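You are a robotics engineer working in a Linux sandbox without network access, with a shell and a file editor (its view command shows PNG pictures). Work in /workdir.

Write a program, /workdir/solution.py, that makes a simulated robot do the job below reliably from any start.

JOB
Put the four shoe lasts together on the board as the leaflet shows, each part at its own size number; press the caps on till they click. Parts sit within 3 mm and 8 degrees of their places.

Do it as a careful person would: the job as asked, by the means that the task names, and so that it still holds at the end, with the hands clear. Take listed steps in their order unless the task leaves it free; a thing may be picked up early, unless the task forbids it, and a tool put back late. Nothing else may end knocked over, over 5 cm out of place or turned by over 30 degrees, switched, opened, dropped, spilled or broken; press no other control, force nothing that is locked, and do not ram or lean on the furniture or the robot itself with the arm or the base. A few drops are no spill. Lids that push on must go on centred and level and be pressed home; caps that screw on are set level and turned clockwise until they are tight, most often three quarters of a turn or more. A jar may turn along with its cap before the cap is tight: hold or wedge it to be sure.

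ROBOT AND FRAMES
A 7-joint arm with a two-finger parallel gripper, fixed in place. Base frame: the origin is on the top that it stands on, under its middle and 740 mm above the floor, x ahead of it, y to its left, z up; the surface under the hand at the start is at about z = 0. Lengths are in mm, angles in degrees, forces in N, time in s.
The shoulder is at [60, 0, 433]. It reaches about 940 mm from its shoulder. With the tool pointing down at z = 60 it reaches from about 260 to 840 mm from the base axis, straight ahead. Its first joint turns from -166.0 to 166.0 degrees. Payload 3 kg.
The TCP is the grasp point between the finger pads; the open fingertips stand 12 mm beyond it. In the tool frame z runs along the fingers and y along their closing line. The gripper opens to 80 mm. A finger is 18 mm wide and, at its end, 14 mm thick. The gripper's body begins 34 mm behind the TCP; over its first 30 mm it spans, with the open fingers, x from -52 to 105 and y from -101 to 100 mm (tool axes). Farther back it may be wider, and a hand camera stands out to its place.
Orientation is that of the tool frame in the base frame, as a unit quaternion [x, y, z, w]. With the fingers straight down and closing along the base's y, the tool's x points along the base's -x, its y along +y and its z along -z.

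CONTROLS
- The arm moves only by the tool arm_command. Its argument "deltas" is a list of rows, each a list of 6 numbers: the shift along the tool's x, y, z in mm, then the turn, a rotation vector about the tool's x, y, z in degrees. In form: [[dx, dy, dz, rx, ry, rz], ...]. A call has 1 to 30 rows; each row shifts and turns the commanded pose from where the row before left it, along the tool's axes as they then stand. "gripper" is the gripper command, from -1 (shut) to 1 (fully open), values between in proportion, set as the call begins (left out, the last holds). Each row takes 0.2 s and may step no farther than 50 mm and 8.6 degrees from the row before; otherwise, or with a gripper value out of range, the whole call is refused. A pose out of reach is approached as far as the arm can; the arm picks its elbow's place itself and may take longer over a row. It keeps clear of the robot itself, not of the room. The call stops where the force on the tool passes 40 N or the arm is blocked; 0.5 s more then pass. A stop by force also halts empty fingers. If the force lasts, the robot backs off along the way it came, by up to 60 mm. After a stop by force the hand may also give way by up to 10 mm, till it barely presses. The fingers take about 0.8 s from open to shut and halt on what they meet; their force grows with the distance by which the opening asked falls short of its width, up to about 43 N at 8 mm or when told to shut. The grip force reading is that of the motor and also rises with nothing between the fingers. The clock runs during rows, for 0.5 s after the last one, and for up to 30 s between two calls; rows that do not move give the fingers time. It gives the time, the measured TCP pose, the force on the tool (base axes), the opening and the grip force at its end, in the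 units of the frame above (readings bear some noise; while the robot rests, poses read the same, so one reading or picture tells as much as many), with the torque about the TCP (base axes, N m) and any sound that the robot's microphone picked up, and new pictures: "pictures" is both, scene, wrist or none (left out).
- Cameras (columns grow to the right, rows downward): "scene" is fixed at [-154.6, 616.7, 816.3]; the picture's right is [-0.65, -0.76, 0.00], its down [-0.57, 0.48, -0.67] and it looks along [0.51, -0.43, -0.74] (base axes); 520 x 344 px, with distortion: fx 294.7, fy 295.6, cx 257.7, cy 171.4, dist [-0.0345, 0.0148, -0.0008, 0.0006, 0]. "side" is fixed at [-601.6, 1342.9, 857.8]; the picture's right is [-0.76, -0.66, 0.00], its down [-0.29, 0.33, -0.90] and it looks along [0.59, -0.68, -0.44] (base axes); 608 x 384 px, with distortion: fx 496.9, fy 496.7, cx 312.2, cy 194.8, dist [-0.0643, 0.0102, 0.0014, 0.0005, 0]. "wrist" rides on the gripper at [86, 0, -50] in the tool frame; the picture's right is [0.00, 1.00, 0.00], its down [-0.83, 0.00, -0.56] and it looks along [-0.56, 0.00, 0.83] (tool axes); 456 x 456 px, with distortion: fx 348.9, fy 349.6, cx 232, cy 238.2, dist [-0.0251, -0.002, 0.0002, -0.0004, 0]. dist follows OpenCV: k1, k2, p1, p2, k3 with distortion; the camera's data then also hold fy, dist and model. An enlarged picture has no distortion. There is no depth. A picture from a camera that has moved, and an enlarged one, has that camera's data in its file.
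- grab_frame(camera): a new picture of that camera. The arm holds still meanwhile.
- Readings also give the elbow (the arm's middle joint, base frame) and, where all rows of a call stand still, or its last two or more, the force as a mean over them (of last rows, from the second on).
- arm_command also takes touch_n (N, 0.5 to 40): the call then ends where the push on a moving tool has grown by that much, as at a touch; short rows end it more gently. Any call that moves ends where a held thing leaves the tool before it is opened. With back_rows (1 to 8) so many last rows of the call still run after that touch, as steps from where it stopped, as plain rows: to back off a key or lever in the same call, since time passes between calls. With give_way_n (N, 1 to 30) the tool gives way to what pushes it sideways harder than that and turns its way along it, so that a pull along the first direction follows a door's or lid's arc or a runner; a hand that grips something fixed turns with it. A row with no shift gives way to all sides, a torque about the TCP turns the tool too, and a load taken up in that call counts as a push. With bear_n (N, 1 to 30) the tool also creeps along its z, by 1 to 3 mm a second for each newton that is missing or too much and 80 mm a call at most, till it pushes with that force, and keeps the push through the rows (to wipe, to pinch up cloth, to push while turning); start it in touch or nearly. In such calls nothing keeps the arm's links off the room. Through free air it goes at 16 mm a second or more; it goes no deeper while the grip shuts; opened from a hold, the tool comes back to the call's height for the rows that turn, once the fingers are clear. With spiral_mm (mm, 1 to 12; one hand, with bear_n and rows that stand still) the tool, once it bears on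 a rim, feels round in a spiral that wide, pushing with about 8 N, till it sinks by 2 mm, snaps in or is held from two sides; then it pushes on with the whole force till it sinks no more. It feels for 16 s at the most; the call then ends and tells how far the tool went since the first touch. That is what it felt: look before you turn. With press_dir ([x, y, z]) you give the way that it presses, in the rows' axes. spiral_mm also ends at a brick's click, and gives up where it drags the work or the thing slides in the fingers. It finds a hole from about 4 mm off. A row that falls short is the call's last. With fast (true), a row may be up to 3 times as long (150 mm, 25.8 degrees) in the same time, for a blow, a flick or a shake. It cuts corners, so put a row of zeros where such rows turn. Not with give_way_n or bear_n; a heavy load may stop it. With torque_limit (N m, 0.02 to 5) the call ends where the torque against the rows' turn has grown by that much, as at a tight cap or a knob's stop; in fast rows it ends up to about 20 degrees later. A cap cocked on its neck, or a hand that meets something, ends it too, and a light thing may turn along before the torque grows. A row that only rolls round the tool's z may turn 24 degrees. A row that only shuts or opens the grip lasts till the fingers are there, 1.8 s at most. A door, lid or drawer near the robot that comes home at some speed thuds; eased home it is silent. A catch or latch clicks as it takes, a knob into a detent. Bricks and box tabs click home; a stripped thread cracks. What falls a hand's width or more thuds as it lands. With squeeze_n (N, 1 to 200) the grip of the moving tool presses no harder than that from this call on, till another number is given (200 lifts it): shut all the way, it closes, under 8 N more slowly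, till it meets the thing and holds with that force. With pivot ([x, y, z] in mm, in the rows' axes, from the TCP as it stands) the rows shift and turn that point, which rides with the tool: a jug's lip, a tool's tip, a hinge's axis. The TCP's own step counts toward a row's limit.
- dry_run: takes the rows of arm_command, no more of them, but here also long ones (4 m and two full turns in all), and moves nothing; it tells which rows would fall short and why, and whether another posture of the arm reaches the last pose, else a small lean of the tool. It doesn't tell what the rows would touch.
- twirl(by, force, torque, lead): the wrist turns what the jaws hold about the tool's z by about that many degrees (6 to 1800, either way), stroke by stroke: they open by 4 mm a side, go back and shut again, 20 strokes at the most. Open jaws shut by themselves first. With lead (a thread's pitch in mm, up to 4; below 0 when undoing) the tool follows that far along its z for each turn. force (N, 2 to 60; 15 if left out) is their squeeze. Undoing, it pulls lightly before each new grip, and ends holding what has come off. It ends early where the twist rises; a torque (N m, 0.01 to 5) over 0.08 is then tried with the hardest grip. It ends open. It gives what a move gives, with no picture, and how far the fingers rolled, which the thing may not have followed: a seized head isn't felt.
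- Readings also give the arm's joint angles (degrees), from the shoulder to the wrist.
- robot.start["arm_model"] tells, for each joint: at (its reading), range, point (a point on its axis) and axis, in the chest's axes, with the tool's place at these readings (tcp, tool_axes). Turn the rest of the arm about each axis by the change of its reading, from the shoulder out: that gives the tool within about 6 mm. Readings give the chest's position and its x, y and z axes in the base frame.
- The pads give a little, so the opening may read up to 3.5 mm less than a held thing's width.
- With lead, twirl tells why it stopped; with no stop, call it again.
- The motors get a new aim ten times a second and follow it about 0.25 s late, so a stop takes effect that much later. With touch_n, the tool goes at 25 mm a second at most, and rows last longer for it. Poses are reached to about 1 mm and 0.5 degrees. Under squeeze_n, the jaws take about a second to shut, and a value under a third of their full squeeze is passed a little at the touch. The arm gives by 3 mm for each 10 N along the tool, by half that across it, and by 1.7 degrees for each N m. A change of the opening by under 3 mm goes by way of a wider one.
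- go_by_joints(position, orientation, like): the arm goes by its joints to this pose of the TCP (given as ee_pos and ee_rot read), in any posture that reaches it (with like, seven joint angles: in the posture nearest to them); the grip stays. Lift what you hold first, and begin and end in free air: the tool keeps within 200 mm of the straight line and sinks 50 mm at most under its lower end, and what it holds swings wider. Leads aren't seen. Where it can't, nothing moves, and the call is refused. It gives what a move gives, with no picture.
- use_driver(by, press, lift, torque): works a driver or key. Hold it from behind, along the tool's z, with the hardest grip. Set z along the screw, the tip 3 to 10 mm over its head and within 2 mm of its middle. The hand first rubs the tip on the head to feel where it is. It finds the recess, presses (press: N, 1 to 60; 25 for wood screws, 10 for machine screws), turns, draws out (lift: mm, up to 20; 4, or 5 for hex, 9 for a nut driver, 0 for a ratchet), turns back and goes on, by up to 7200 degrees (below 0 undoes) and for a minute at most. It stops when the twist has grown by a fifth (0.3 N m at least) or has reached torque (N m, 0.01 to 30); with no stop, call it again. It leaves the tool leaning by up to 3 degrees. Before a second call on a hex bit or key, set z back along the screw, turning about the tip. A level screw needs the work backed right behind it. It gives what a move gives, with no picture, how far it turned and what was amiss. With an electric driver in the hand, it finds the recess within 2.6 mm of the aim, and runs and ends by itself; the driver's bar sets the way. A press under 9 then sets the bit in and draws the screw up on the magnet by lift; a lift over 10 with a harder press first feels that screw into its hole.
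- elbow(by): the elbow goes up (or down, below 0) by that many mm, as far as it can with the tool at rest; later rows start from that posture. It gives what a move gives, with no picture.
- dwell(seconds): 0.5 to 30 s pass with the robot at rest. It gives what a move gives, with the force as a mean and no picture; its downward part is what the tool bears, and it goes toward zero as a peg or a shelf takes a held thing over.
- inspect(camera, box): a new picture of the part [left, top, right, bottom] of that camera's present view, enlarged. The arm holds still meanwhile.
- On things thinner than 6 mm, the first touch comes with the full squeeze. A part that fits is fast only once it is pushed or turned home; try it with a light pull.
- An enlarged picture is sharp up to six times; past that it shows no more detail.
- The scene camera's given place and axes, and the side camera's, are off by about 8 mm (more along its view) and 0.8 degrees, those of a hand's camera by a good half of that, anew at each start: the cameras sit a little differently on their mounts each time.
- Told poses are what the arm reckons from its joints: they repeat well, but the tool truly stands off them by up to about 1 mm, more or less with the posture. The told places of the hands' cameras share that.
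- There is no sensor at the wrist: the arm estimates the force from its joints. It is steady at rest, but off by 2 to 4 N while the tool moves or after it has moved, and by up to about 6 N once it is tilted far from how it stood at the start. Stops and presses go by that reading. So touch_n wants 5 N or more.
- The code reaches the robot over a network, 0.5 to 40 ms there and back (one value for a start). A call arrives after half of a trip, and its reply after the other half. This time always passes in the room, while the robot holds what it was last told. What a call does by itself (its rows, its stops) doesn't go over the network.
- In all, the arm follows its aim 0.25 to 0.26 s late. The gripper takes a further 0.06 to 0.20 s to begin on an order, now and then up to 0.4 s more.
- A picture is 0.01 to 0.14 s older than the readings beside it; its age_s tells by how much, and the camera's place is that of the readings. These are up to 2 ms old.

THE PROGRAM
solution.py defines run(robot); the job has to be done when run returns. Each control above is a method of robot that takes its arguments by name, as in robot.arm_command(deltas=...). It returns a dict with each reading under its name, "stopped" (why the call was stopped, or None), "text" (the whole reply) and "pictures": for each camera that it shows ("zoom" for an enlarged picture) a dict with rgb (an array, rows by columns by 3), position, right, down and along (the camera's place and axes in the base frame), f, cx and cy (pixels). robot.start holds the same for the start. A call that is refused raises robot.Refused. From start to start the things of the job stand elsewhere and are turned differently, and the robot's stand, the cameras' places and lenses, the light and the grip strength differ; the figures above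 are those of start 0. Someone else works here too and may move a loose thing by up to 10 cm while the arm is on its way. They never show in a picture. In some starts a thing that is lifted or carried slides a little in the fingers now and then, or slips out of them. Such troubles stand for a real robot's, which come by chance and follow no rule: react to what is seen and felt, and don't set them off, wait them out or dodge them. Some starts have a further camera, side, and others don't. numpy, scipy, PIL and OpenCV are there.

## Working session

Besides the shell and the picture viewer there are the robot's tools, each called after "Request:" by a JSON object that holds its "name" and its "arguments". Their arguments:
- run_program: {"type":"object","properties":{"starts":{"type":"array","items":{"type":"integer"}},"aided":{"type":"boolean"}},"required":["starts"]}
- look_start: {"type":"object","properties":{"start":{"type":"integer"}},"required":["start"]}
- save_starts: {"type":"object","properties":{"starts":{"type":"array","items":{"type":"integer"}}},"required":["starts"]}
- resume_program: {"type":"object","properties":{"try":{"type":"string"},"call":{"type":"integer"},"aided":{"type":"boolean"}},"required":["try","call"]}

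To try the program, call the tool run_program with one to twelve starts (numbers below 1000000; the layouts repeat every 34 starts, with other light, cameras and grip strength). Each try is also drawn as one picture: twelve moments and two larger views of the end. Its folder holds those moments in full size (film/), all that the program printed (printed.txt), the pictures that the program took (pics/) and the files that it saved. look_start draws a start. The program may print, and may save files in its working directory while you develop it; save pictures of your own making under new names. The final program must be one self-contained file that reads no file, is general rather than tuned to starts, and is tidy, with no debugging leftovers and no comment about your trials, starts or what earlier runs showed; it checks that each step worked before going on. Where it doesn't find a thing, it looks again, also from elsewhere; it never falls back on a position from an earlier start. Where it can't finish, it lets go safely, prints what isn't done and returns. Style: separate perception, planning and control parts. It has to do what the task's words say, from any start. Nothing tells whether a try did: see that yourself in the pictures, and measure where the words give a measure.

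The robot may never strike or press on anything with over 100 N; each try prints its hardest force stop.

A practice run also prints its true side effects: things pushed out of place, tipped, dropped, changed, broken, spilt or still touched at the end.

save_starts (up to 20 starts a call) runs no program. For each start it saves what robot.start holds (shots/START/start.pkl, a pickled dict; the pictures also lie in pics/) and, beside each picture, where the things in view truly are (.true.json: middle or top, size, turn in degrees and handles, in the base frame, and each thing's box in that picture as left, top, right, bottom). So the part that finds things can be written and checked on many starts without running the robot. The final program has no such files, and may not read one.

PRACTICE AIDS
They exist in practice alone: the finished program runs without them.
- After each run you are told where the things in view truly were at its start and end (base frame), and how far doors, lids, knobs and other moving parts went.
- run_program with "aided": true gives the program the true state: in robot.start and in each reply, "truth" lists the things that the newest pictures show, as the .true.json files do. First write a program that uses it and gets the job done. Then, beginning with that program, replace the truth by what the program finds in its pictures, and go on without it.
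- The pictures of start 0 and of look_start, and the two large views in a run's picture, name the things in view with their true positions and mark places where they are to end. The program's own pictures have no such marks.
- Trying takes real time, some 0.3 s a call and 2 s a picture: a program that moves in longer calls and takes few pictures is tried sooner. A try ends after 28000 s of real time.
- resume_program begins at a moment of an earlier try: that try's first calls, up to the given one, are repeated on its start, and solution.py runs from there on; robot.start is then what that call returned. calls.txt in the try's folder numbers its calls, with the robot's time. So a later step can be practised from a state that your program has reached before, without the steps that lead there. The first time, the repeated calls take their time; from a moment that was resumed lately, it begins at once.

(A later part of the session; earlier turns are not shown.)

```bash
cd /workdir && cat dev/m1_perc.py
```

```text
# ======================================================================================================================
# Perception
#
# Everything is measured with the wrist camera, by laying the known shapes over its pictures.
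# ======================================================================================================================

TOLD_MOUNT = pose((86.5, 0.0, -51.25), [[0, -0.8266, -0.5628], [1, 0, 0], [0, -0.5628, 0.8266]])
RESTING, FREE = np.array([30.0, 30.0, 1e-3, 1e-3, 1e-3, 30.0]), np.full(6, 30.0)


class View:
    """One picture of the wrist camera, with the fingers where they stood."""

    def __init__(self, picture, opening):
        self.raw = picture["rgb"].astype(np.float32)
        self.focal = np.array([picture["f"], picture.get("fy", picture["f"])])
        self.middle = np.array([picture["cx"], picture["cy"]]) - 0.5
        self.distortion = np.array(picture.get("dist", np.zeros(5)), float)
        axes = Rotation.from_matrix(np.transpose([picture["right"], picture["down"], picture["along"]]))
        self.told = pose(picture["position"], axes.as_matrix())
        self.tool = self.told @ inverse(TOLD_MOUNT)
        self.opening, self.fingers = opening, [(self.tool, box) for box in finger_boxes(opening)]
        self.calibrate(np.zeros(6))
        self.balance(np.ones(3))

    def calibrate(self, mount_error):
        self.camera = stepped(self.told, mount_error)
        self.eye = self.camera[:3, 3]

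    def balance(self, gains):
        self.rgb = self.raw * gains.astype(np.float32)
        self.green = greenness(cv2.GaussianBlur(self.rgb, (0, 0), 0.7)) > 0.5

    def _distort(self, flat):
        k1, k2, p1, p2, _ = self.distortion
        x, y = flat[..., 0], flat[..., 1]
        square = x * x + y * y
        radial = 1 + k1 * square + k2 * square ** 2
        return np.stack([x * radial + 2 * p1 * x * y + p2 * (square + 2 * x * x),
                         y * radial + 2 * p2 * x * y + p1 * (square + 2 * y * y)], axis=-1)

    def project(self, points):
        local = (points - self.eye) @ self.camera[:3, :3]
        flat = np.clip(local[..., :2] / np.maximum(local[..., 2:], 1e-3), -1.5, 1.5)
        return self.middle + self.focal * self._distort(flat)

    def rays(self, pixels):
        flat = wanted = (pixels - self.middle) / self.focal
        for _ in range(4):
            flat = flat + wanted - self._distort(flat)
        return unit(np.concatenate([flat, np.ones_like(flat[..., :1])], axis=-1)) @ self.camera[:3, :3].T

    def on_level(self, pixels, height):
        rays = self.rays(pixels)
        return self.eye + rays * (height - self.eye[2]) / np.minimum(rays[..., 2:], -1e-3)

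    def inside(self, pixels, border=3):
        return ((pixels >= border) & (pixels <= np.array(self.raw.shape[1::-1]) - 1 - border)).all(axis=-1)

    def sample(self, pixels, image=None):
        """Colours at a grid of pixel positions."""
        grid = pixels.astype(np.float32)
        return cv2.remap(self.rgb if image is None else image, grid[..., 0], grid[..., 1], cv2.INTER_LINEAR,
                         borderMode=cv2.BORDER_REPLICATE)

    def shows(self, points, blinds=()):
        """Which points are in the picture, with neither the robot nor one of these (pose, box) pairs in the way."""
        seen = self.inside(self.project(points))
        for frame, box in [*blinds, *self.fingers, (np.eye(4), STAND_BOX)]:
            start, ends = carry(inverse(frame), self.eye), carry(inverse(frame), points)
            crossings = (box[:, None] + [[[-1.5]], [[1.5]]] - start) / (ends - start + 1e-9)
            seen &= crossings.min(axis=0).max(axis=1) > np.minimum(crossings.max(axis=0).min(axis=1), 1.0)
        return seen

    def cover(self, point_sets, grow=0):
        """Mask of the pixels within the convex hull of any of these sets of points."""
        mask = np.zeros(self.green.shape, np.uint8)
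        for pixels in point_sets:
            cv2.fillConvexPoly(mask, cv2.convexHull(np.round(pixels * 8).astype(np.int32)), 1, shift=3)
        return (cv2.dilate(mask, np.ones((2 * grow + 1,) * 2)) if grow else mask) > 0

    def silhouette(self, shape, frame, grow=0):
        rings = self.project(carry(frame, np.concatenate([shape.rings[:-1:2], shape.rings[-1:]])))
        return self.cover(np.concatenate([rings[:-1], rings[1:]], axis=1), grow)

    def clutter(self, things):
        """Mask of the pixels at which these things are expected."""
        mask = np.zeros(self.green.shape, bool)
        for thing in things:
            if self.inside(self.project(carry(thing.pose, thing.shape.points))).any():
                mask |= self.silhouette(thing.shape, thing.pose, 3)
                mask |= self.box_mask([(thing.pose, box) for box in thing.shape.fittings], 2)
        return mask

    def marked(self, pixels, mask):
        return self.sample(pixels[None], mask.astype(np.uint8))[0] > 0

    def box_mask(self, boxes, grow=0):
        """Mask of these (pose, box) pairs, as far as they lie in front of the camera."""
        grids = [carry(frame, box_points(box, 40)) for frame, box in boxes]
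        grids = [grid[unit(grid - self.eye) @ self.camera[:3, 2] > 0.55] for grid in grids]
        return self.cover([self.project(grid) for grid in grids if len(grid)], grow)


# ---- Colours: each gives about 1 for its colour and 0 for others -----------------------------------------------------

def greenness(rgb):
    red, green, blue = np.moveaxis(rgb, -1, 0)
    return np.clip(np.minimum((green - red) / 0.35, (green - blue) / 0.7) / (green + 6), 0, 1)


def woodness(rgb):
    red, green, blue = np.moveaxis(rgb, -1, 0)
    return ((green > 0.7 * red) & (green < 0.92 * red) & (blue > 0.28 * red) & (blue < 0.75 * red)) * 1.0


def redness(rgb):
    red, green, blue = np.moveaxis(rgb, -1, 0)
    return np.clip((red - 1.5 * np.maximum(green, blue)) / (red + 10) / 0.4, 0, 1)


def yellowness(rgb):
    red, green, blue = np.moveaxis(rgb, -1, 0)
    strength = np.clip((np.minimum(red, green) - 1.8 * blue) / (green + 10) / 0.5, 0, 1)
    return strength * ((green > 0.6 * red) & (green < 1.05 * red))


def blueness(rgb):
    red, green, blue = np.moveaxis(rgb, -1, 0)
    return np.clip((blue - np.maximum(1.2 * red, green)) / (blue + 10) / 0.4, 0, 1)


CAP_COLOUR = {21: redness, 23: yellowness, 25: blueness}


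def grey_gains(views):
    """Gains of the three channels that turn the grey of the room neutral."""
    colours = np.vstack([view.raw[::4, ::4].reshape(-1, 3) for view in views])
    grey = (np.ptp(colours, axis=1) < 0.3 * colours.max(axis=1)) & (colours.min(axis=1) > 50)
    tint = np.median(colours[grey] / colours[grey].mean(axis=1, keepdims=True), axis=0)
    return 1 / tint


# ---- The board and the camera's mount --------------------------------------------------------------------------------

@lru_cache(maxsize=None)
def board_outlines():
    """Points and normals of the four outlines that are printed on the board."""
    points, normals = [], []
    along = (1 - np.cos(np.linspace(0.2, np.pi - 0.2, 60))) / 2
    for size in SIZES:
        x, half, middle, *_ = last_profile(size, along)
        for side in (-1, 1):
            line = np.c_[x, LANE_Y[size] + middle + side * half, 0 * x]
            points.append(line)
            normals.append(unit(np.cross([0, 0, 1], np.gradient(line, axis=0))))
    return np.vstack(points), np.vstack(normals)


def board_pose(x, y, yaw):
    return shift(x, y, BOARD_TOP) @ turn(z=yaw)


def rough_board(views):
    """The patch of light wood that has the board's size, with the toes toward the robot; None if there is none."""
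    step = 3.0
    axis = np.arange(-800, 800, step)
    ground = np.stack(np.broadcast_arrays(axis[None], axis[:, None], BOARD_TOP), axis=-1)
    votes = np.zeros(ground.shape[:2])
    for view in views:
        pixels = view.project(ground)
        seen = view.inside(pixels) & (view.sample(pixels, view.box_mask(view.fingers, 12).astype(np.uint8)) == 0)
        votes += seen * (woodness(view.sample(pixels)) - 0.4)
    wood = ndimage.binary_opening(ndimage.binary_fill_holes(ndimage.binary_closing(votes > 0)), iterations=5)
    best, least = None, 60.0
    for patch in cv2.findContours(wood.astype(np.uint8), cv2.RETR_EXTERNAL, cv2.CHAIN_APPROX_SIMPLE)[0]:
        middle, sides, angle = cv2.minAreaRect(patch)
        misfit = np.abs(np.sort(sides) * step - np.ptp(BOARD_BOX, axis=0)[:2]).sum()
        if misfit < least:
            middle = axis[0] + step * np.array(middle)
            yaw = angle + 90 * (sides[0] > sides[1])
            yaw += 180 * (abs(wrapped(yaw - heading(-middle))) > 90)
            best, least = board_pose(*middle, yaw) @ shift(x=-BOARD_BOX[:, 0].mean()), misfit
    return best


def trace_outlines(view, board, reach, hidden=None):
    """Look for the printed lines within reach (mm) of their places: which points were found, and at which pixels."""
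    points, normals = board_outlines()
    world = carry(board, points)
    pixels = view.project(world)
    across = view.project(world + normals @ board[:3, :3].T) - pixels
    scale = np.linalg.norm(across, axis=1, keepdims=True) + 1e-6
    flank = 8
    stride = np.maximum(0.25 / scale, 0.15)
    steps = np.arange(-1, 1.01, 1 / (np.ceil(reach / stride.min()) + flank)) * (np.ceil(reach / stride.min()) + flank)
    scan = pixels[:, None] + steps[:, None] * (stride * across)[:, None]
    colours = ndimage.gaussian_filter1d(view.sample(scan), 1.5, axis=1)
    light = colours[..., 0]
    before, middle, after = light[:, :-2 * flank], light[:, flank:-flank], light[:, 2 * flank:]
    wood = woodness(colours)
    depth = ((before + after) / 2 - middle - 0.3 * np.abs(before - after)) / (before + after + 1) * 2
    depth *= wood[:, :-2 * flank] * wood[:, 2 * flank:] * (np.abs(steps[flank:-flank] * stride) <= reach)
    rows, peak = np.arange(len(points)), np.clip(depth.argmax(axis=1), 1, depth.shape[1] - 2)
    left, top, right = (depth[rows, peak + k] for k in (-1, 0, 1))
    found = (top > 0.05) & (left > 0) & (right > 0) & view.shows(world)
    if hidden is not None:
        found &= ~view.marked(pixels, hidden)
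    offset = steps[peak + flank] + np.clip((right - left) / (2 * (2 * top - left - right) + 1e-9), -1, 1)
    return np.flatnonzero(found), (pixels + offset[:, None] * stride * across)[found]


def outline_errors(view, board, trace):
    points, normals = (array[trace[0]] for array in board_outlines())
    return ((carry(inverse(board), view.on_level(trace[1], BOARD_TOP)) - points) * normals).sum(axis=1)


def fit_board_and_mount(views, board, mount_error):
    """The board's pose and the error of the camera's mount that make all views agree, and how many points do."""
    values = np.r_[board[:2, 3], heading(board[:, 0]), mount_error]

    def errors(trial, traces, scale):
        for view in views:
            view.calibrate(trial[3:])
        found = [outline_errors(view, board_pose(*trial[:3]), trace) for view, trace in zip(views, traces)]
        return np.r_[scale * np.arcsinh(np.concatenate(found) / scale), trial[3:] * [0.4, 0.4, 0.4, 6, 6, 6]]

    for reach in (12, 6, 3, 2):
        traces = [trace_outlines(view, board_pose(*values[:3]), reach) for view in views]
        values = least_squares(errors, values, args=(traces, reach / 4), max_nfev=12).x
        agreeing = int((np.abs(errors(values, traces, 1.0)) < 0.7).sum())
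    return board_pose(*values[:3]), values[3:], agreeing


def board_in_view(view, board, hidden=None):
    """The board's pose as this one picture has it, which takes out the arm's small errors at that place."""
    start = np.r_[board[:2, 3], heading(board[:, 0])]
    values = start
    for reach in (3, 1.5):
        trace = trace_outlines(view, board_pose(*values), reach, hidden)
        values = least_squares(
            lambda trial: np.r_[outline_errors(view, board_pose(*trial), trace), (trial - start) * [0.4, 0.4, 3.0]],
            values, loss="soft_l1", f_scale=0.2, max_nfev=10).x
    return board_pose(*values)


# ---- The leaflet and the wall ----------------------------------------------------------------------------------------

def leaflet_points(across, up):
    """Points of the leaning sheet in the leaflet's frame (foot of the sheet, x toward the reader), from shares."""
    return np.stack(np.broadcast_arrays(-LEAFLET_LEAN * up, LEAFLET_WIDTH * across, LEAFLET_HEIGHT * up), axis=-1)


def best_edge(views, frames, inner, outer, contrast, hidden=None):
    """The frame in which the colours at the inner and at the outer points have the most contrast."""
    frames, total = np.array(frames), np.zeros(len(frames))
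    for view in views:
        pixels = [view.project(np.einsum("fij,pj->fpi", frames[:, :3, :3], points) + frames[:, None, :3, 3])
                  for points in (inner, outer)]
        seen = view.inside(pixels[0]) & view.inside(pixels[1])
        if hidden:
            mask = hidden(view).astype(np.uint8)
            seen &= view.sample(pixels[0], mask) + view.sample(pixels[1], mask) == 0
        total += (contrast(view.sample(pixels[0]) + 5, view.sample(pixels[1]) + 5) * seen).sum(axis=1)
    return frames[total.argmax()]


def frames_near(frame, *ranges):
    return [frame @ shift(x, y) @ turn(z=yaw) for x, y, yaw in itertools.product(*ranges)]


def find_leaflet(views, board):
    """The pose behind the board at which the sheet's edges part white paper from what lies around it."""
    spread, rise = np.linspace(-0.47, 0.47, 24), np.linspace(0.02, 0.6, 12)
    inner, outer = (np.vstack([leaflet_points(spread, 0.015 * side), leaflet_points(0.5 - 0.01 * side, rise),
                               leaflet_points(0.01 * side - 0.5, rise)]) for side in (1, -1))
    frame = board @ shift(z=-BOARD_TOP)
    for ranges in ((range(-220, -94, 5), range(-150, 151, 6), range(-10, 11, 2)),
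                   (range(-6, 7, 2), range(-8, 9, 2), np.arange(-2, 2.1, 0.5))):
        frame = best_edge(views, frames_near(frame, *ranges), inner, outer,
                          lambda paper, ground: np.clip(np.log(paper.min(axis=-1) / ground.min(axis=-1)), -0.4, 0.4))
    return frame


def leaflet_mask(view, leaflet):
    """Mask of the sheet, whose pictures look like the things."""
    sheet = carry(leaflet, leaflet_points(np.array([[-0.51], [0.51]]), np.linspace(0, 1.03, 9)).reshape(-1, 3))
    sheet = sheet[(sheet - view.eye) @ view.camera[:3, 2] > 20]
    return view.cover([view.project(sheet)] if len(sheet) else [])


def find_wall(views, leaflet):
    """The line behind the leaflet at which the table ends, as a pose with its x toward the room."""
    beside = np.outer(np.r_[-560:-229:15, 230:561:15], [0, 1, 0])
    frames = frames_near(leaflet, np.arange(-LEAFLET_DEPTH - 120, -LEAFLET_DEPTH + 8, 2), [0], np.arange(-7, 7.1, 0.5))
    return best_edge(views, frames, beside + [3, 0, 0], beside - [3, 0, 0],
                     lambda table, wall: np.minimum(np.abs(np.log(table / wall)).max(axis=-1), 0.4),
                     lambda view: leaflet_mask(view, leaflet) | view.box_mask(view.fingers, 6) | view.green)
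< truncated lines 300-427 >
...linalg.lstsq(normals * weights[:, None], wanted.T, rcond=None)[0].T
    misfits = np.abs(places @ normals.T * weights - wanted).mean(axis=1)
    given = []
    for best in misfits.argsort():
        if all(np.trace(rotations[best].T @ other) < 2.7 for other in given):
            given.append(rotations[best])
            yield misfits[best], pose(places[best], rotations[best])


def shows_number(view, end):
    """Whether the end of a cap that has this pose bears the number; the other end is plain round its hole."""
    rings = np.array([5.6, 6.4, 7.2])[:, None, None] * circle(48)
    colours = view.sample(view.project(carry(end, rings))).reshape(-1, 3)
    dark, light = np.percentile(colours, [6, 94], axis=0)
    return (light - dark).max() > 0.24 * light.max()


def lacks_seat(view, seat, hidden):
    """Whether the picture is plain green where the grey seat of a heel should be."""
    points = carry(seat, 4.5 * circle(8))
    if unit(view.eye - seat[:3, 3]) @ seat[:3, 2] < 0.3 or not view.shows(points).all():
        return False
    return view.marked(view.project(points), view.green & ~hidden).all()


def cap_mask(view, size):
    if size in CAP_COLOUR:
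        return CAP_COLOUR[size](cv2.GaussianBlur(view.rgb, (0, 0), 0.7)) > 0.5
    paper = cv2.GaussianBlur(view.rgb.min(axis=2), (0, 0), 0.7)
    span = int(view.focal[0] * 4 * CAP_RADIUS / view.eye[2]) | 1
    ground = cv2.blur(cv2.morphologyEx(paper, cv2.MORPH_OPEN, np.ones((span, span))), (span, span))
    brightest = cv2.dilate(paper, np.ones((span, span)))
    return (paper > 1.3 * ground + 8) & (paper > 0.62 * brightest) & (paper > 0.75 * view.rgb.max(axis=2))


def slack_at_rest(thing, frame):
    if thing.kind in (CAP, SEAT):
        return RESTING * [1, 1, 1, 1, 1, 1e-4 if abs(frame[2, 2]) > 0.9 else 1]
    return RESTING if tilt_of(frame) < 0.1 else np.maximum(RESTING, 1.5)


class Scene:
    """What is known of the table: the board, the leaflet, the wall and the twelve things."""

    def __init__(self, board, leaflet, wall):
        self.board, self.leaflet, self.wall = board, leaflet, wall
        self.things = [Thing(kind, size) for kind in (HEEL, FOREPART, CAP) for size in SIZES]
        self.table = carry(board, corners(BOARD_BOX))[:, :2]

    def thing(self, kind, size):
        return next(thing for thing in self.things if (thing.kind, thing.size) == (kind, size))

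    def known(self, but=None):
        return [thing for thing in self.things if thing.pose is not None and thing is not but]

    def missing(self):
        return [thing for thing in self.things if thing.pose is None]

    def lane(self, size):
        return self.board @ shift(y=LANE_Y[size])

    def note_table(self, things):
        """Wherever a thing lies, there is table."""
        self.table = np.vstack([self.table] + [thing.centre[:2] for thing in things])

    def ground(self, points):
        """Height of the surface under one or more points."""
        return BOARD_TOP * (box_distance(carry(inverse(self.board), points)[..., :2], BOARD_BOX[:, :2]) < 0)

    def strays(self):
        """The loose things that have toppled, or lie on the board or between it and the leaflet."""
        zone = BOARD_BOX[:, :2] - [[100, 0], [0, 0]]
        return [thing for thing in self.known() if not thing.placed and (not thing.upright or box_distance(
            carry(inverse(self.board) @ thing.pose, thing.shape.hull)[:, :2], zone).min() < -8)]

    def off_table(self, point):
        """How far a point lies beyond what is known to be table."""
        return (ConvexHull(self.table).equations @ [*point[:2], 1.0]).max()

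    def within_reach(self, point):
        """Whether a point is on or near the table and in front of the arm."""
        offset = (point - SHOULDER)[:2]
        return self.off_table(point) < 400 and np.linalg.norm(offset) < 830 and abs(heading(offset)) < 145

    def board_fittings(self):
        """The pegs and the heads of the bolts, as (pose, box) pairs."""
        pegs = [(self.lane(size) @ shift(x=peg_x(size)), PEG_BOX) for size in SIZES]
        return pegs + [(self.board @ shift(*bolt), BOLT_BOX) for bolt in BOLTS]

    def fixtures(self, view):
        """Mask of what might pass for a cap: labels, pegs, bolts, and the robot's stand and fingers."""
        boxes = [(self.lane(size), LABEL_BOX) for size in SIZES] + self.board_fittings()
        boxes += [(np.eye(4), STAND_BOX), (np.eye(4), TRUNK_BOX)]
        return view.box_mask(boxes, 2) | view.box_mask(view.fingers, 6)

    def hidden(self, view, thing):
        """Mask of the pixels that tell nothing of this thing's outline."""
        if thing.kind in (CAP, SEAT):
            return np.zeros_like(view.green)
        return view.clutter(self.known(but=thing)) | leaflet_mask(view, self.leaflet)

    def match(self, views, thing, frame, **options):
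        views = [view for view in views if view.inside(view.project(carry(frame, thing.shape.points))).any()]
        if not views:
            return Match(frame)
        options.setdefault("slack", slack_at_rest(thing, frame))
        hidden = [self.hidden(view, thing) for view in views]
        match = fit_pose(views, thing, frame, hidden=hidden, **options)
        if thing.kind == HEEL and any(lacks_seat(view, match.pose @ seat_on_heel(thing.size), mask)
                                      for view, mask in zip(views, hidden)):
            match.support /= 3
        return match

    def best_match(self, views, thing, frames, **options):
        matches = (self.match(views, thing, frame, **options) for frame in frames)
        return max(matches, key=lambda match: match.support, default=Match(None))

    def follow(self, view, thing):
        """Correct a thing's pose by a picture. Returns whether the picture shows it there."""
        match = self.match([view], thing, thing.pose)
        log("  follow", thing, difference(thing.pose, match.pose), match.support, match.in_sight)  #DEV
        if seen := match.support > 0.5 and match.in_sight > 0.12:
            thing.pose = match.pose
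        return seen

    def update(self, view):
        """Follow the loose things in a new picture, drop those that are gone, and look for the missing ones."""
        for thing in self.known():
            if thing.placed or view.shows(carry(thing.pose, thing.shape.points)).mean() < 0.6:
                continue
            behind = [other for other in self.known(but=thing) if other.kind != CAP]
            if thing.kind == CAP and view.marked(view.project(thing.centre[None]), view.clutter(behind))[0]:
                continue
            match = self.match([view], thing, thing.pose)
            if match.in_sight > 0.45 and match.support > 0.5:
                thing.pose = match.pose
            elif match.in_sight > 0.45 and match.support < 0.35:
                thing.lose(upset=not thing.upright)
        self.find_parts([view], 0.78)
        self.find_caps([view])

    def part_leads(self, view):
        """The green blobs of a part's size that no known thing accounts for: mask, place and tangent planes."""
        taken = leaflet_mask(view, self.leaflet) | view.clutter(self.known())
        unsure = taken | view.box_mask(view.fingers, 3)
        for blob in blobs(ndimage.binary_opening(view.green & ~taken, iterations=2), 120):
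            point = view.on_level(blob_centre(blob), 25.0)
            if 400 < blob.sum() * (np.linalg.norm(point - view.eye) / view.focal[0]) ** 2 < 14000:
                yield blob, point, tangent_planes(view, blob, unsure)

    def find_parts(self, views, least):
        """Give poses to the missing heels and foreparts that stand upright in these views with this much support."""
        wanted = [thing for thing in self.missing() if thing.kind != CAP and not thing.upset]
        leads = [(view, *lead) for view in views for lead in self.part_leads(view)] if wanted else []
        leads.sort(key=lambda lead: np.linalg.norm(blob_centre(lead[1]) - lead[0].middle))
        finds = []
        for view, blob, point, planes in leads:
            if len(planes) < 18 or any(
                    (view.silhouette(thing.shape, match.pose) & blob).sum() > 0.5 * blob.sum()
                    for thing, match in (max(find.items(), key=lambda item: item[1].support) for find in finds)):
                continue
            guesses = [(misfit, thing, frame) for thing in wanted for misfit, frame in
                       itertools.islice(guess_poses(planes, thing.shape, self.ground(point), upright=True), 3)]
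            tried = [(self.match([view], thing, frame), thing)
                     for _, thing, frame in sorted(guesses, key=lambda guess: guess[0])[:9]]
            best, alike = max(tried, key=lambda one: one[0].support)
            if best.support < 0.5 or best.in_sight < 0.5:
                continue
            find = {thing: self.match(views, thing, best.pose @ shift(*(alike.shape.centre - thing.shape.centre)[:2]))
                    for thing in wanted if thing.kind == alike.kind}
            if max(match.support for match in find.values()) > least:
                finds.append(find)
        support = np.array([[find[thing].support if thing in find else 0 for thing in wanted] for find in finds])
        for row, column in zip(*linear_sum_assignment(-support.reshape(len(finds), len(wanted)))):
            if support[row, column] > least:
                wanted[column].pose = finds[row][wanted[column]].pose

    def cap_leads(self, view, size):
        """Poses of the blobs that have a cap's colour and size and lie on bare table or board."""
        taken = leaflet_mask(view, self.leaflet) | self.fixtures(view) | view.clutter(self.known())
        around = 2 * CAP_RADIUS * circle(24)
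        for blob in blobs(ndimage.binary_fill_holes(ndimage.binary_closing(cap_mask(view, size) & ~taken)), 25):
            pixel = blob_centre(blob)
            height = self.ground(view.on_level(pixel, BOARD_TOP))
            point = view.on_level(pixel, height + 0.7 * CAP_HEIGHT)
            square_mm = (np.linalg.norm(point - view.eye) / view.focal[0]) ** 2
            disc = np.pi * cv2.minEnclosingCircle(cv2.findNonZero(blob.astype(np.uint8)))[1] ** 2
            ring = view.sample(view.project(point + around)[None])[0]
            bare = (np.ptp(ring, axis=1) < 0.18 * ring.max(axis=1) + 2) | (woodness(ring) > 0)
            bare &= np.abs(np.log((ring[:, 1] + 8) / (np.median(ring[:, 1]) + 8))) < 0.3
            bare &= np.abs(np.log((ring + 8) / (np.median(view.rgb[blob], axis=0) + 8))).max(axis=1) > 0.3
            cap_sized = 110 < blob.sum() * square_mm < 750 and blob.sum() > 0.5 * disc
            if cap_sized and bare.mean() > 0.5 and self.within_reach(point):
                yield shift(*point[:2], height)

    def find_caps(self, views):
        """Give poses to the missing caps that these views show, each to the lead that most views agree on."""
        for cap in (thing for thing in self.missing() if thing.kind == CAP and not thing.upset):
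            leads = [(view, frame) for view in views for frame in self.cap_leads(view, cap.size)]
            best = 0.0
            for _, frame in leads:
                witnesses = [view for view, other in leads if np.linalg.norm(other[:3, 3] - frame[:3, 3]) < CAP_RADIUS]
                match = self.match(witnesses, cap, frame)
                if match.support > 0.4 and match.support * len(witnesses) > best:
                    cap.pose, best = match.pose, match.support * len(witnesses)

    def leads(self, view, thing):
        """Places in a view at which a missing thing may lie."""
        if thing.kind == CAP:
            return [carry(frame, thing.shape.centre) for frame in self.cap_leads(view, thing.size)]
        return [point for _, point, _ in self.part_leads(view) if self.within_reach(point)]

    def identify(self, views, point):
        """Give its pose to the loose thing that several views show near a point, in whatever attitude it lies."""
        parts = [thing for thing in self.things if thing.kind != CAP and not thing.placed]
        planes = [planes for view in views for _, place, planes in self.part_leads(view)
                  if np.linalg.norm(place - point) < 45]
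        if parts and len(planes) > 1:
            matches = {part: self.part_between(views, part, np.vstack(planes), self.ground(point)) for part in parts}
            part = max(parts, key=lambda one: matches[one].support)
            log(" identify", part, np.array([m.support for m in matches.values()]), tilt_of(matches[part].pose), matches[part].pose[:3, 3])  #DEV
            if matches[part].support > 0.7:
                part.pose, part.upset = self.settled(views, part, matches[part].pose), False
        for cap in (thing for thing in self.missing() if thing.kind == CAP):
            match = self.cap_near(views, cap, point)
            if match.support > 0.5:
                cap.pose, cap.upset = self.right_way_round(views, cap, match.pose), False
            log(" identify", cap, match.support, cap.pose is not None and (tilt_of(cap.pose), cap.pose[:3, 3]))  #DEV

    def part_between(self, views, part, planes, ground):
        guesses = itertools.islice(guess_poses(planes, part.shape, ground, upright=False), 14)
        return self.best_match(views, part, [frame for _, frame in guesses], slack=FREE, reaches=(6, 4, 2, 1.5, 1.5))

    def settled(self, views, part, frame):
        """The pose with its sole flat on the ground if this one is close to that."""
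        level = shift(*frame[:2, 3], self.ground(frame[:3, 3])) @ turn(z=heading(frame[:, 0]))
        return self.match(views, part, level).pose if np.abs(difference(level, frame)).max() < 3.5 else frame

    def cap_near(self, views, cap, point):
        """The best match of a cap that lies near a point, on either end or on its rim."""
        places = [place for view in views for place in self.leads(view, cap) if np.linalg.norm(place - point) < 25]
        if len(places) < 2:
            return Match(None)
        flat = shift(*np.median(places, axis=0)[:2], self.ground(point))
        on_rim = [flat @ shift(z=CAP_RADIUS) @ turn(z=yaw) @ turn(y=90) @ shift(z=-CAP_HEIGHT / 2)
                  for yaw in range(0, 180, 20)]
        return self.best_match(views, cap, [flat] + on_rim, reaches=(4, 2, 1.5, 1.5))

    def right_way_round(self, views, cap, frame):
        """This pose of a cap or the one with its ends swapped, whichever has the number on the side where it is."""
        swap = shift(z=CAP_HEIGHT) @ turn(y=180)
        facing, view, seen = max(((unit(view.eye - one[:3, 3]) @ one[:3, 2], view, one)
                                  for view in views for one in (frame, frame @ swap)), key=lambda option: option[0])
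        if facing < 0.35:
            return frame
        return seen if shows_number(view, self.match([view], cap, seen).pose @ shift(z=CAP_HEIGHT)) else seen @ swap
```

```bash
cd /workdir && sed -n 298,430p dev/m1_perc.py
```

```text
                     lambda table, wall: np.minimum(np.abs(np.log(table / wall)).max(axis=-1), 0.4),
                     lambda view: leaflet_mask(view, leaflet) | view.box_mask(view.fingers, 6) | view.green)


# ---- Parts and caps --------------------------------------------------------------------------------------------------

@dataclass
class Match:
    """A pose laid over pictures: the share of the visible outline that lies on an edge, and the share in sight."""
    pose: np.ndarray
    support: float = 0.0
    in_sight: float = 0.0


def scan_edges(view, pixels, normals, reach, colour):
    """Offsets (px) along the normals at which the colour ends (None: at which any changes); NaN if out of reach."""
    steps = np.arange(-np.ceil(reach) - 4, np.ceil(reach) + 4.1, 0.5)
    scan = pixels[:, None] + steps[:, None] * normals[:, None]
    colours = view.sample(scan)
    smooth = ndimage.uniform_filter1d(colours, 3, axis=1)
    if colour:
        fall = colour(smooth[:, 4:-12]) - colour(smooth[:, 12:-4])
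    else:
        fall = np.tanh(np.linalg.norm(np.log((smooth[:, 5:-11] + 12) / (smooth[:, 11:-5] + 12)), axis=2) / 0.5)
    fall *= view.inside(scan[:, 4:-12], 0) & view.inside(scan[:, 12:-4], 0)
    best = (fall * (1 - 0.3 * np.abs(steps[8:-8]) / reach)).argmax(axis=1)
    rows = np.arange(len(pixels))
    window = colours[rows[:, None], best[:, None] + np.arange(17)]
    within, beyond = window[:, :4].mean(axis=1, keepdims=True), window[:, -4:].mean(axis=1, keepdims=True)
    contrast = ((within - beyond) ** 2).sum(axis=2)
    mixture = ((window[:, 3:-3] - beyond) * (within - beyond)).sum(axis=2) / (contrast + 1e-6)
    offsets = steps[best + 8] + (np.clip(mixture, -0.2, 1.2).sum(axis=1) - 5.5) / 2
    return np.where((fall[rows, best] > 0.35) & (contrast[:, 0] > 8 ** 2), offsets, np.nan)


def measure_outline(view, thing, frame, reach, hidden):
    """Points and normals of the thing's visible outline, how far (mm) out of each the picture has it, and its share."""
    shape = thing.shape
    local, normals = shape.contour(carry(inverse(frame), view.eye))
    points, normals = carry(frame, local), normals @ frame[:3, :3].T
    pixels = view.project(points)
    outward = unit(view.project(points + 0.1 * normals) - pixels)
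    kept = ~(view.marked(pixels + 2.5 * outward, view.silhouette(shape, frame)) & view.inside(pixels))
    spaced = np.zeros(len(points), bool)
    spaced[np.unique(np.round(points / 1.5), axis=0, return_index=True)[1]] = True
    if thing.kind == HEEL:
        kept &= box_distance(local, SLOT_BOX) > 0
    total = (kept & spaced).sum()
    kept &= spaced & view.shows(points, [(frame, box) for box in shape.fittings]) & ~view.marked(pixels, hidden)
    points, normals, pixels, outward = points[kept], normals[kept], pixels[kept], outward[kept]
    if len(points) < 5:
        return np.zeros((0, 3)), np.zeros((0, 3)), np.zeros(0), 0.0
    distance = np.linalg.norm(points - view.eye, axis=1)
    reach = max(1.5, reach * view.focal[0] / distance.mean())
    offsets = scan_edges(view, pixels, outward, reach, colour_of(thing))
    gaps = (view.rays(pixels + offsets[:, None] * outward) * normals).sum(axis=1) * distance
    return points, normals, gaps, len(points) / total


def colour_of(thing):
    if thing.kind == SEAT:
        return lambda rgb: 1 - greenness(rgb)
    return CAP_COLOUR.get(thing.size) if thing.kind == CAP else greenness


def fit_pose(views, thing, frame, slack=RESTING, axes=None, reaches=(6, 3, 1.5, 1.5), hidden=None):
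    """Move a pose onto the edges in the pictures. slack: how far it may go along and about the given axes."""
    axes = np.eye(3) if axes is None else axes
    hidden = hidden or [np.zeros_like(view.green) for view in views]
    moved, match = np.zeros(6), Match(frame)
    for reach in reaches:
        centre = carry(frame, thing.shape.centre)
        found = [measure_outline(view, thing, frame, reach, mask) for view, mask in zip(views, hidden)]
        points, normals, gaps = (np.concatenate([one[k] for one in found]) for k in range(3))
        pixel = np.concatenate([np.linalg.norm(one[0] - view.eye, axis=1) / view.focal[0]
                                for one, view in zip(found, views)])
        valid = np.isfinite(gaps)
        if valid.sum() < 8:
            return Match(frame, 0.0, max(one[3] for one in found))
        slopes = np.c_[normals @ axes, np.radians(np.cross(points - centre, normals) @ axes)][valid]
        gaps, noise, step = gaps[valid], 0.25 + 0.35 * pixel[valid], np.zeros(6)
        for tolerance in (reach, reach / 2, reach / 4, reach / 4):
            weights = 0.1 / (noise ** 2 * (1 + (gaps - slopes @ step) ** 2 / (noise ** 2 + tolerance ** 2)) ** 2)
            step = np.linalg.solve(slopes.T * weights @ slopes + np.diag(1 / slack ** 2),
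                                   slopes.T * weights @ gaps - moved / slack ** 2)
        moved += step
        frame = shift(*(centre + axes @ step[:3])) @ turn(*(axes @ step[3:])) @ shift(*-centre) @ frame
        support = np.exp(-0.125 * ((gaps - slopes @ step) / noise) ** 2).sum() / len(valid)
        match = Match(frame, support, max(one[3] for one in found))
    return match


def blobs(mask, least):
    count, labels, stats, _ = cv2.connectedComponentsWithStats(mask.astype(np.uint8))
    return [labels == k for k in range(1, count) if stats[k, cv2.CC_STAT_AREA] >= least]


def blob_centre(blob):
    rows, columns = np.nonzero(blob)
    return np.array([columns.mean(), rows.mean()])


def tangent_planes(view, blob, unsure):
    """Planes through the eye that touch a blob where it is not cut short: rows of outward normal and offset."""
    outward = circle(36)[:, :2]
    pixels = cv2.findNonZero(blob.astype(np.uint8))[:, 0]
    touch = pixels[(pixels @ outward.T).argmax(axis=0)] + 0.5 * outward
    normals = unit(np.cross(view.rays(touch + outward[:, ::-1] * [-1, 1]), view.rays(touch)))
    return np.c_[normals, normals @ view.eye][view.inside(touch) & ~view.marked(touch + 2 * outward, unsure)]


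@lru_cache(maxsize=None)
def attitudes(upright):
    """Rotations in even steps: all upright ones, or all there are."""
    if upright:
        return np.array([turn(z=yaw)[:3, :3] for yaw in range(0, 360, 10)])
    downs = [turn(z=side)[:3, :3] @ turn(y=tilt)[:3, 2] for tilt in range(0, 181, 15)
             for side in np.linspace(0, 360, 4 * round(5 * np.sin(np.radians(tilt))) or 1, endpoint=False)]
    return np.array([(turn(z=yaw) @ levelling(down))[:3, :3] for down in downs for yaw in range(0, 360, 15)])


def guess_poses(planes, shape, ground, upright):
    """Poses on the ground that fit between the planes, each with its misfit (mm); the best first, no two alike."""
    rotations = attitudes(upright)
    firmness = 1e3 if upright else 1.0
    normals = np.vstack([planes[:, :3], [0, 0, -1]])
    weights = np.r_[np.ones(len(planes)), firmness]
    extents = np.array([(rotations @ point) @ normals.T for point in shape.hull], np.float32).max(axis=0)
    wanted = (np.r_[planes[:, 3], -ground] - extents) * weights
    places = np.linalg.lstsq(normals * weights[:, None], wanted.T, rcond=None)[0].T
    misfits = np.abs(places @ normals.T * weights - wanted).mean(axis=1)
    given = []
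    for best in misfits.argsort():
```

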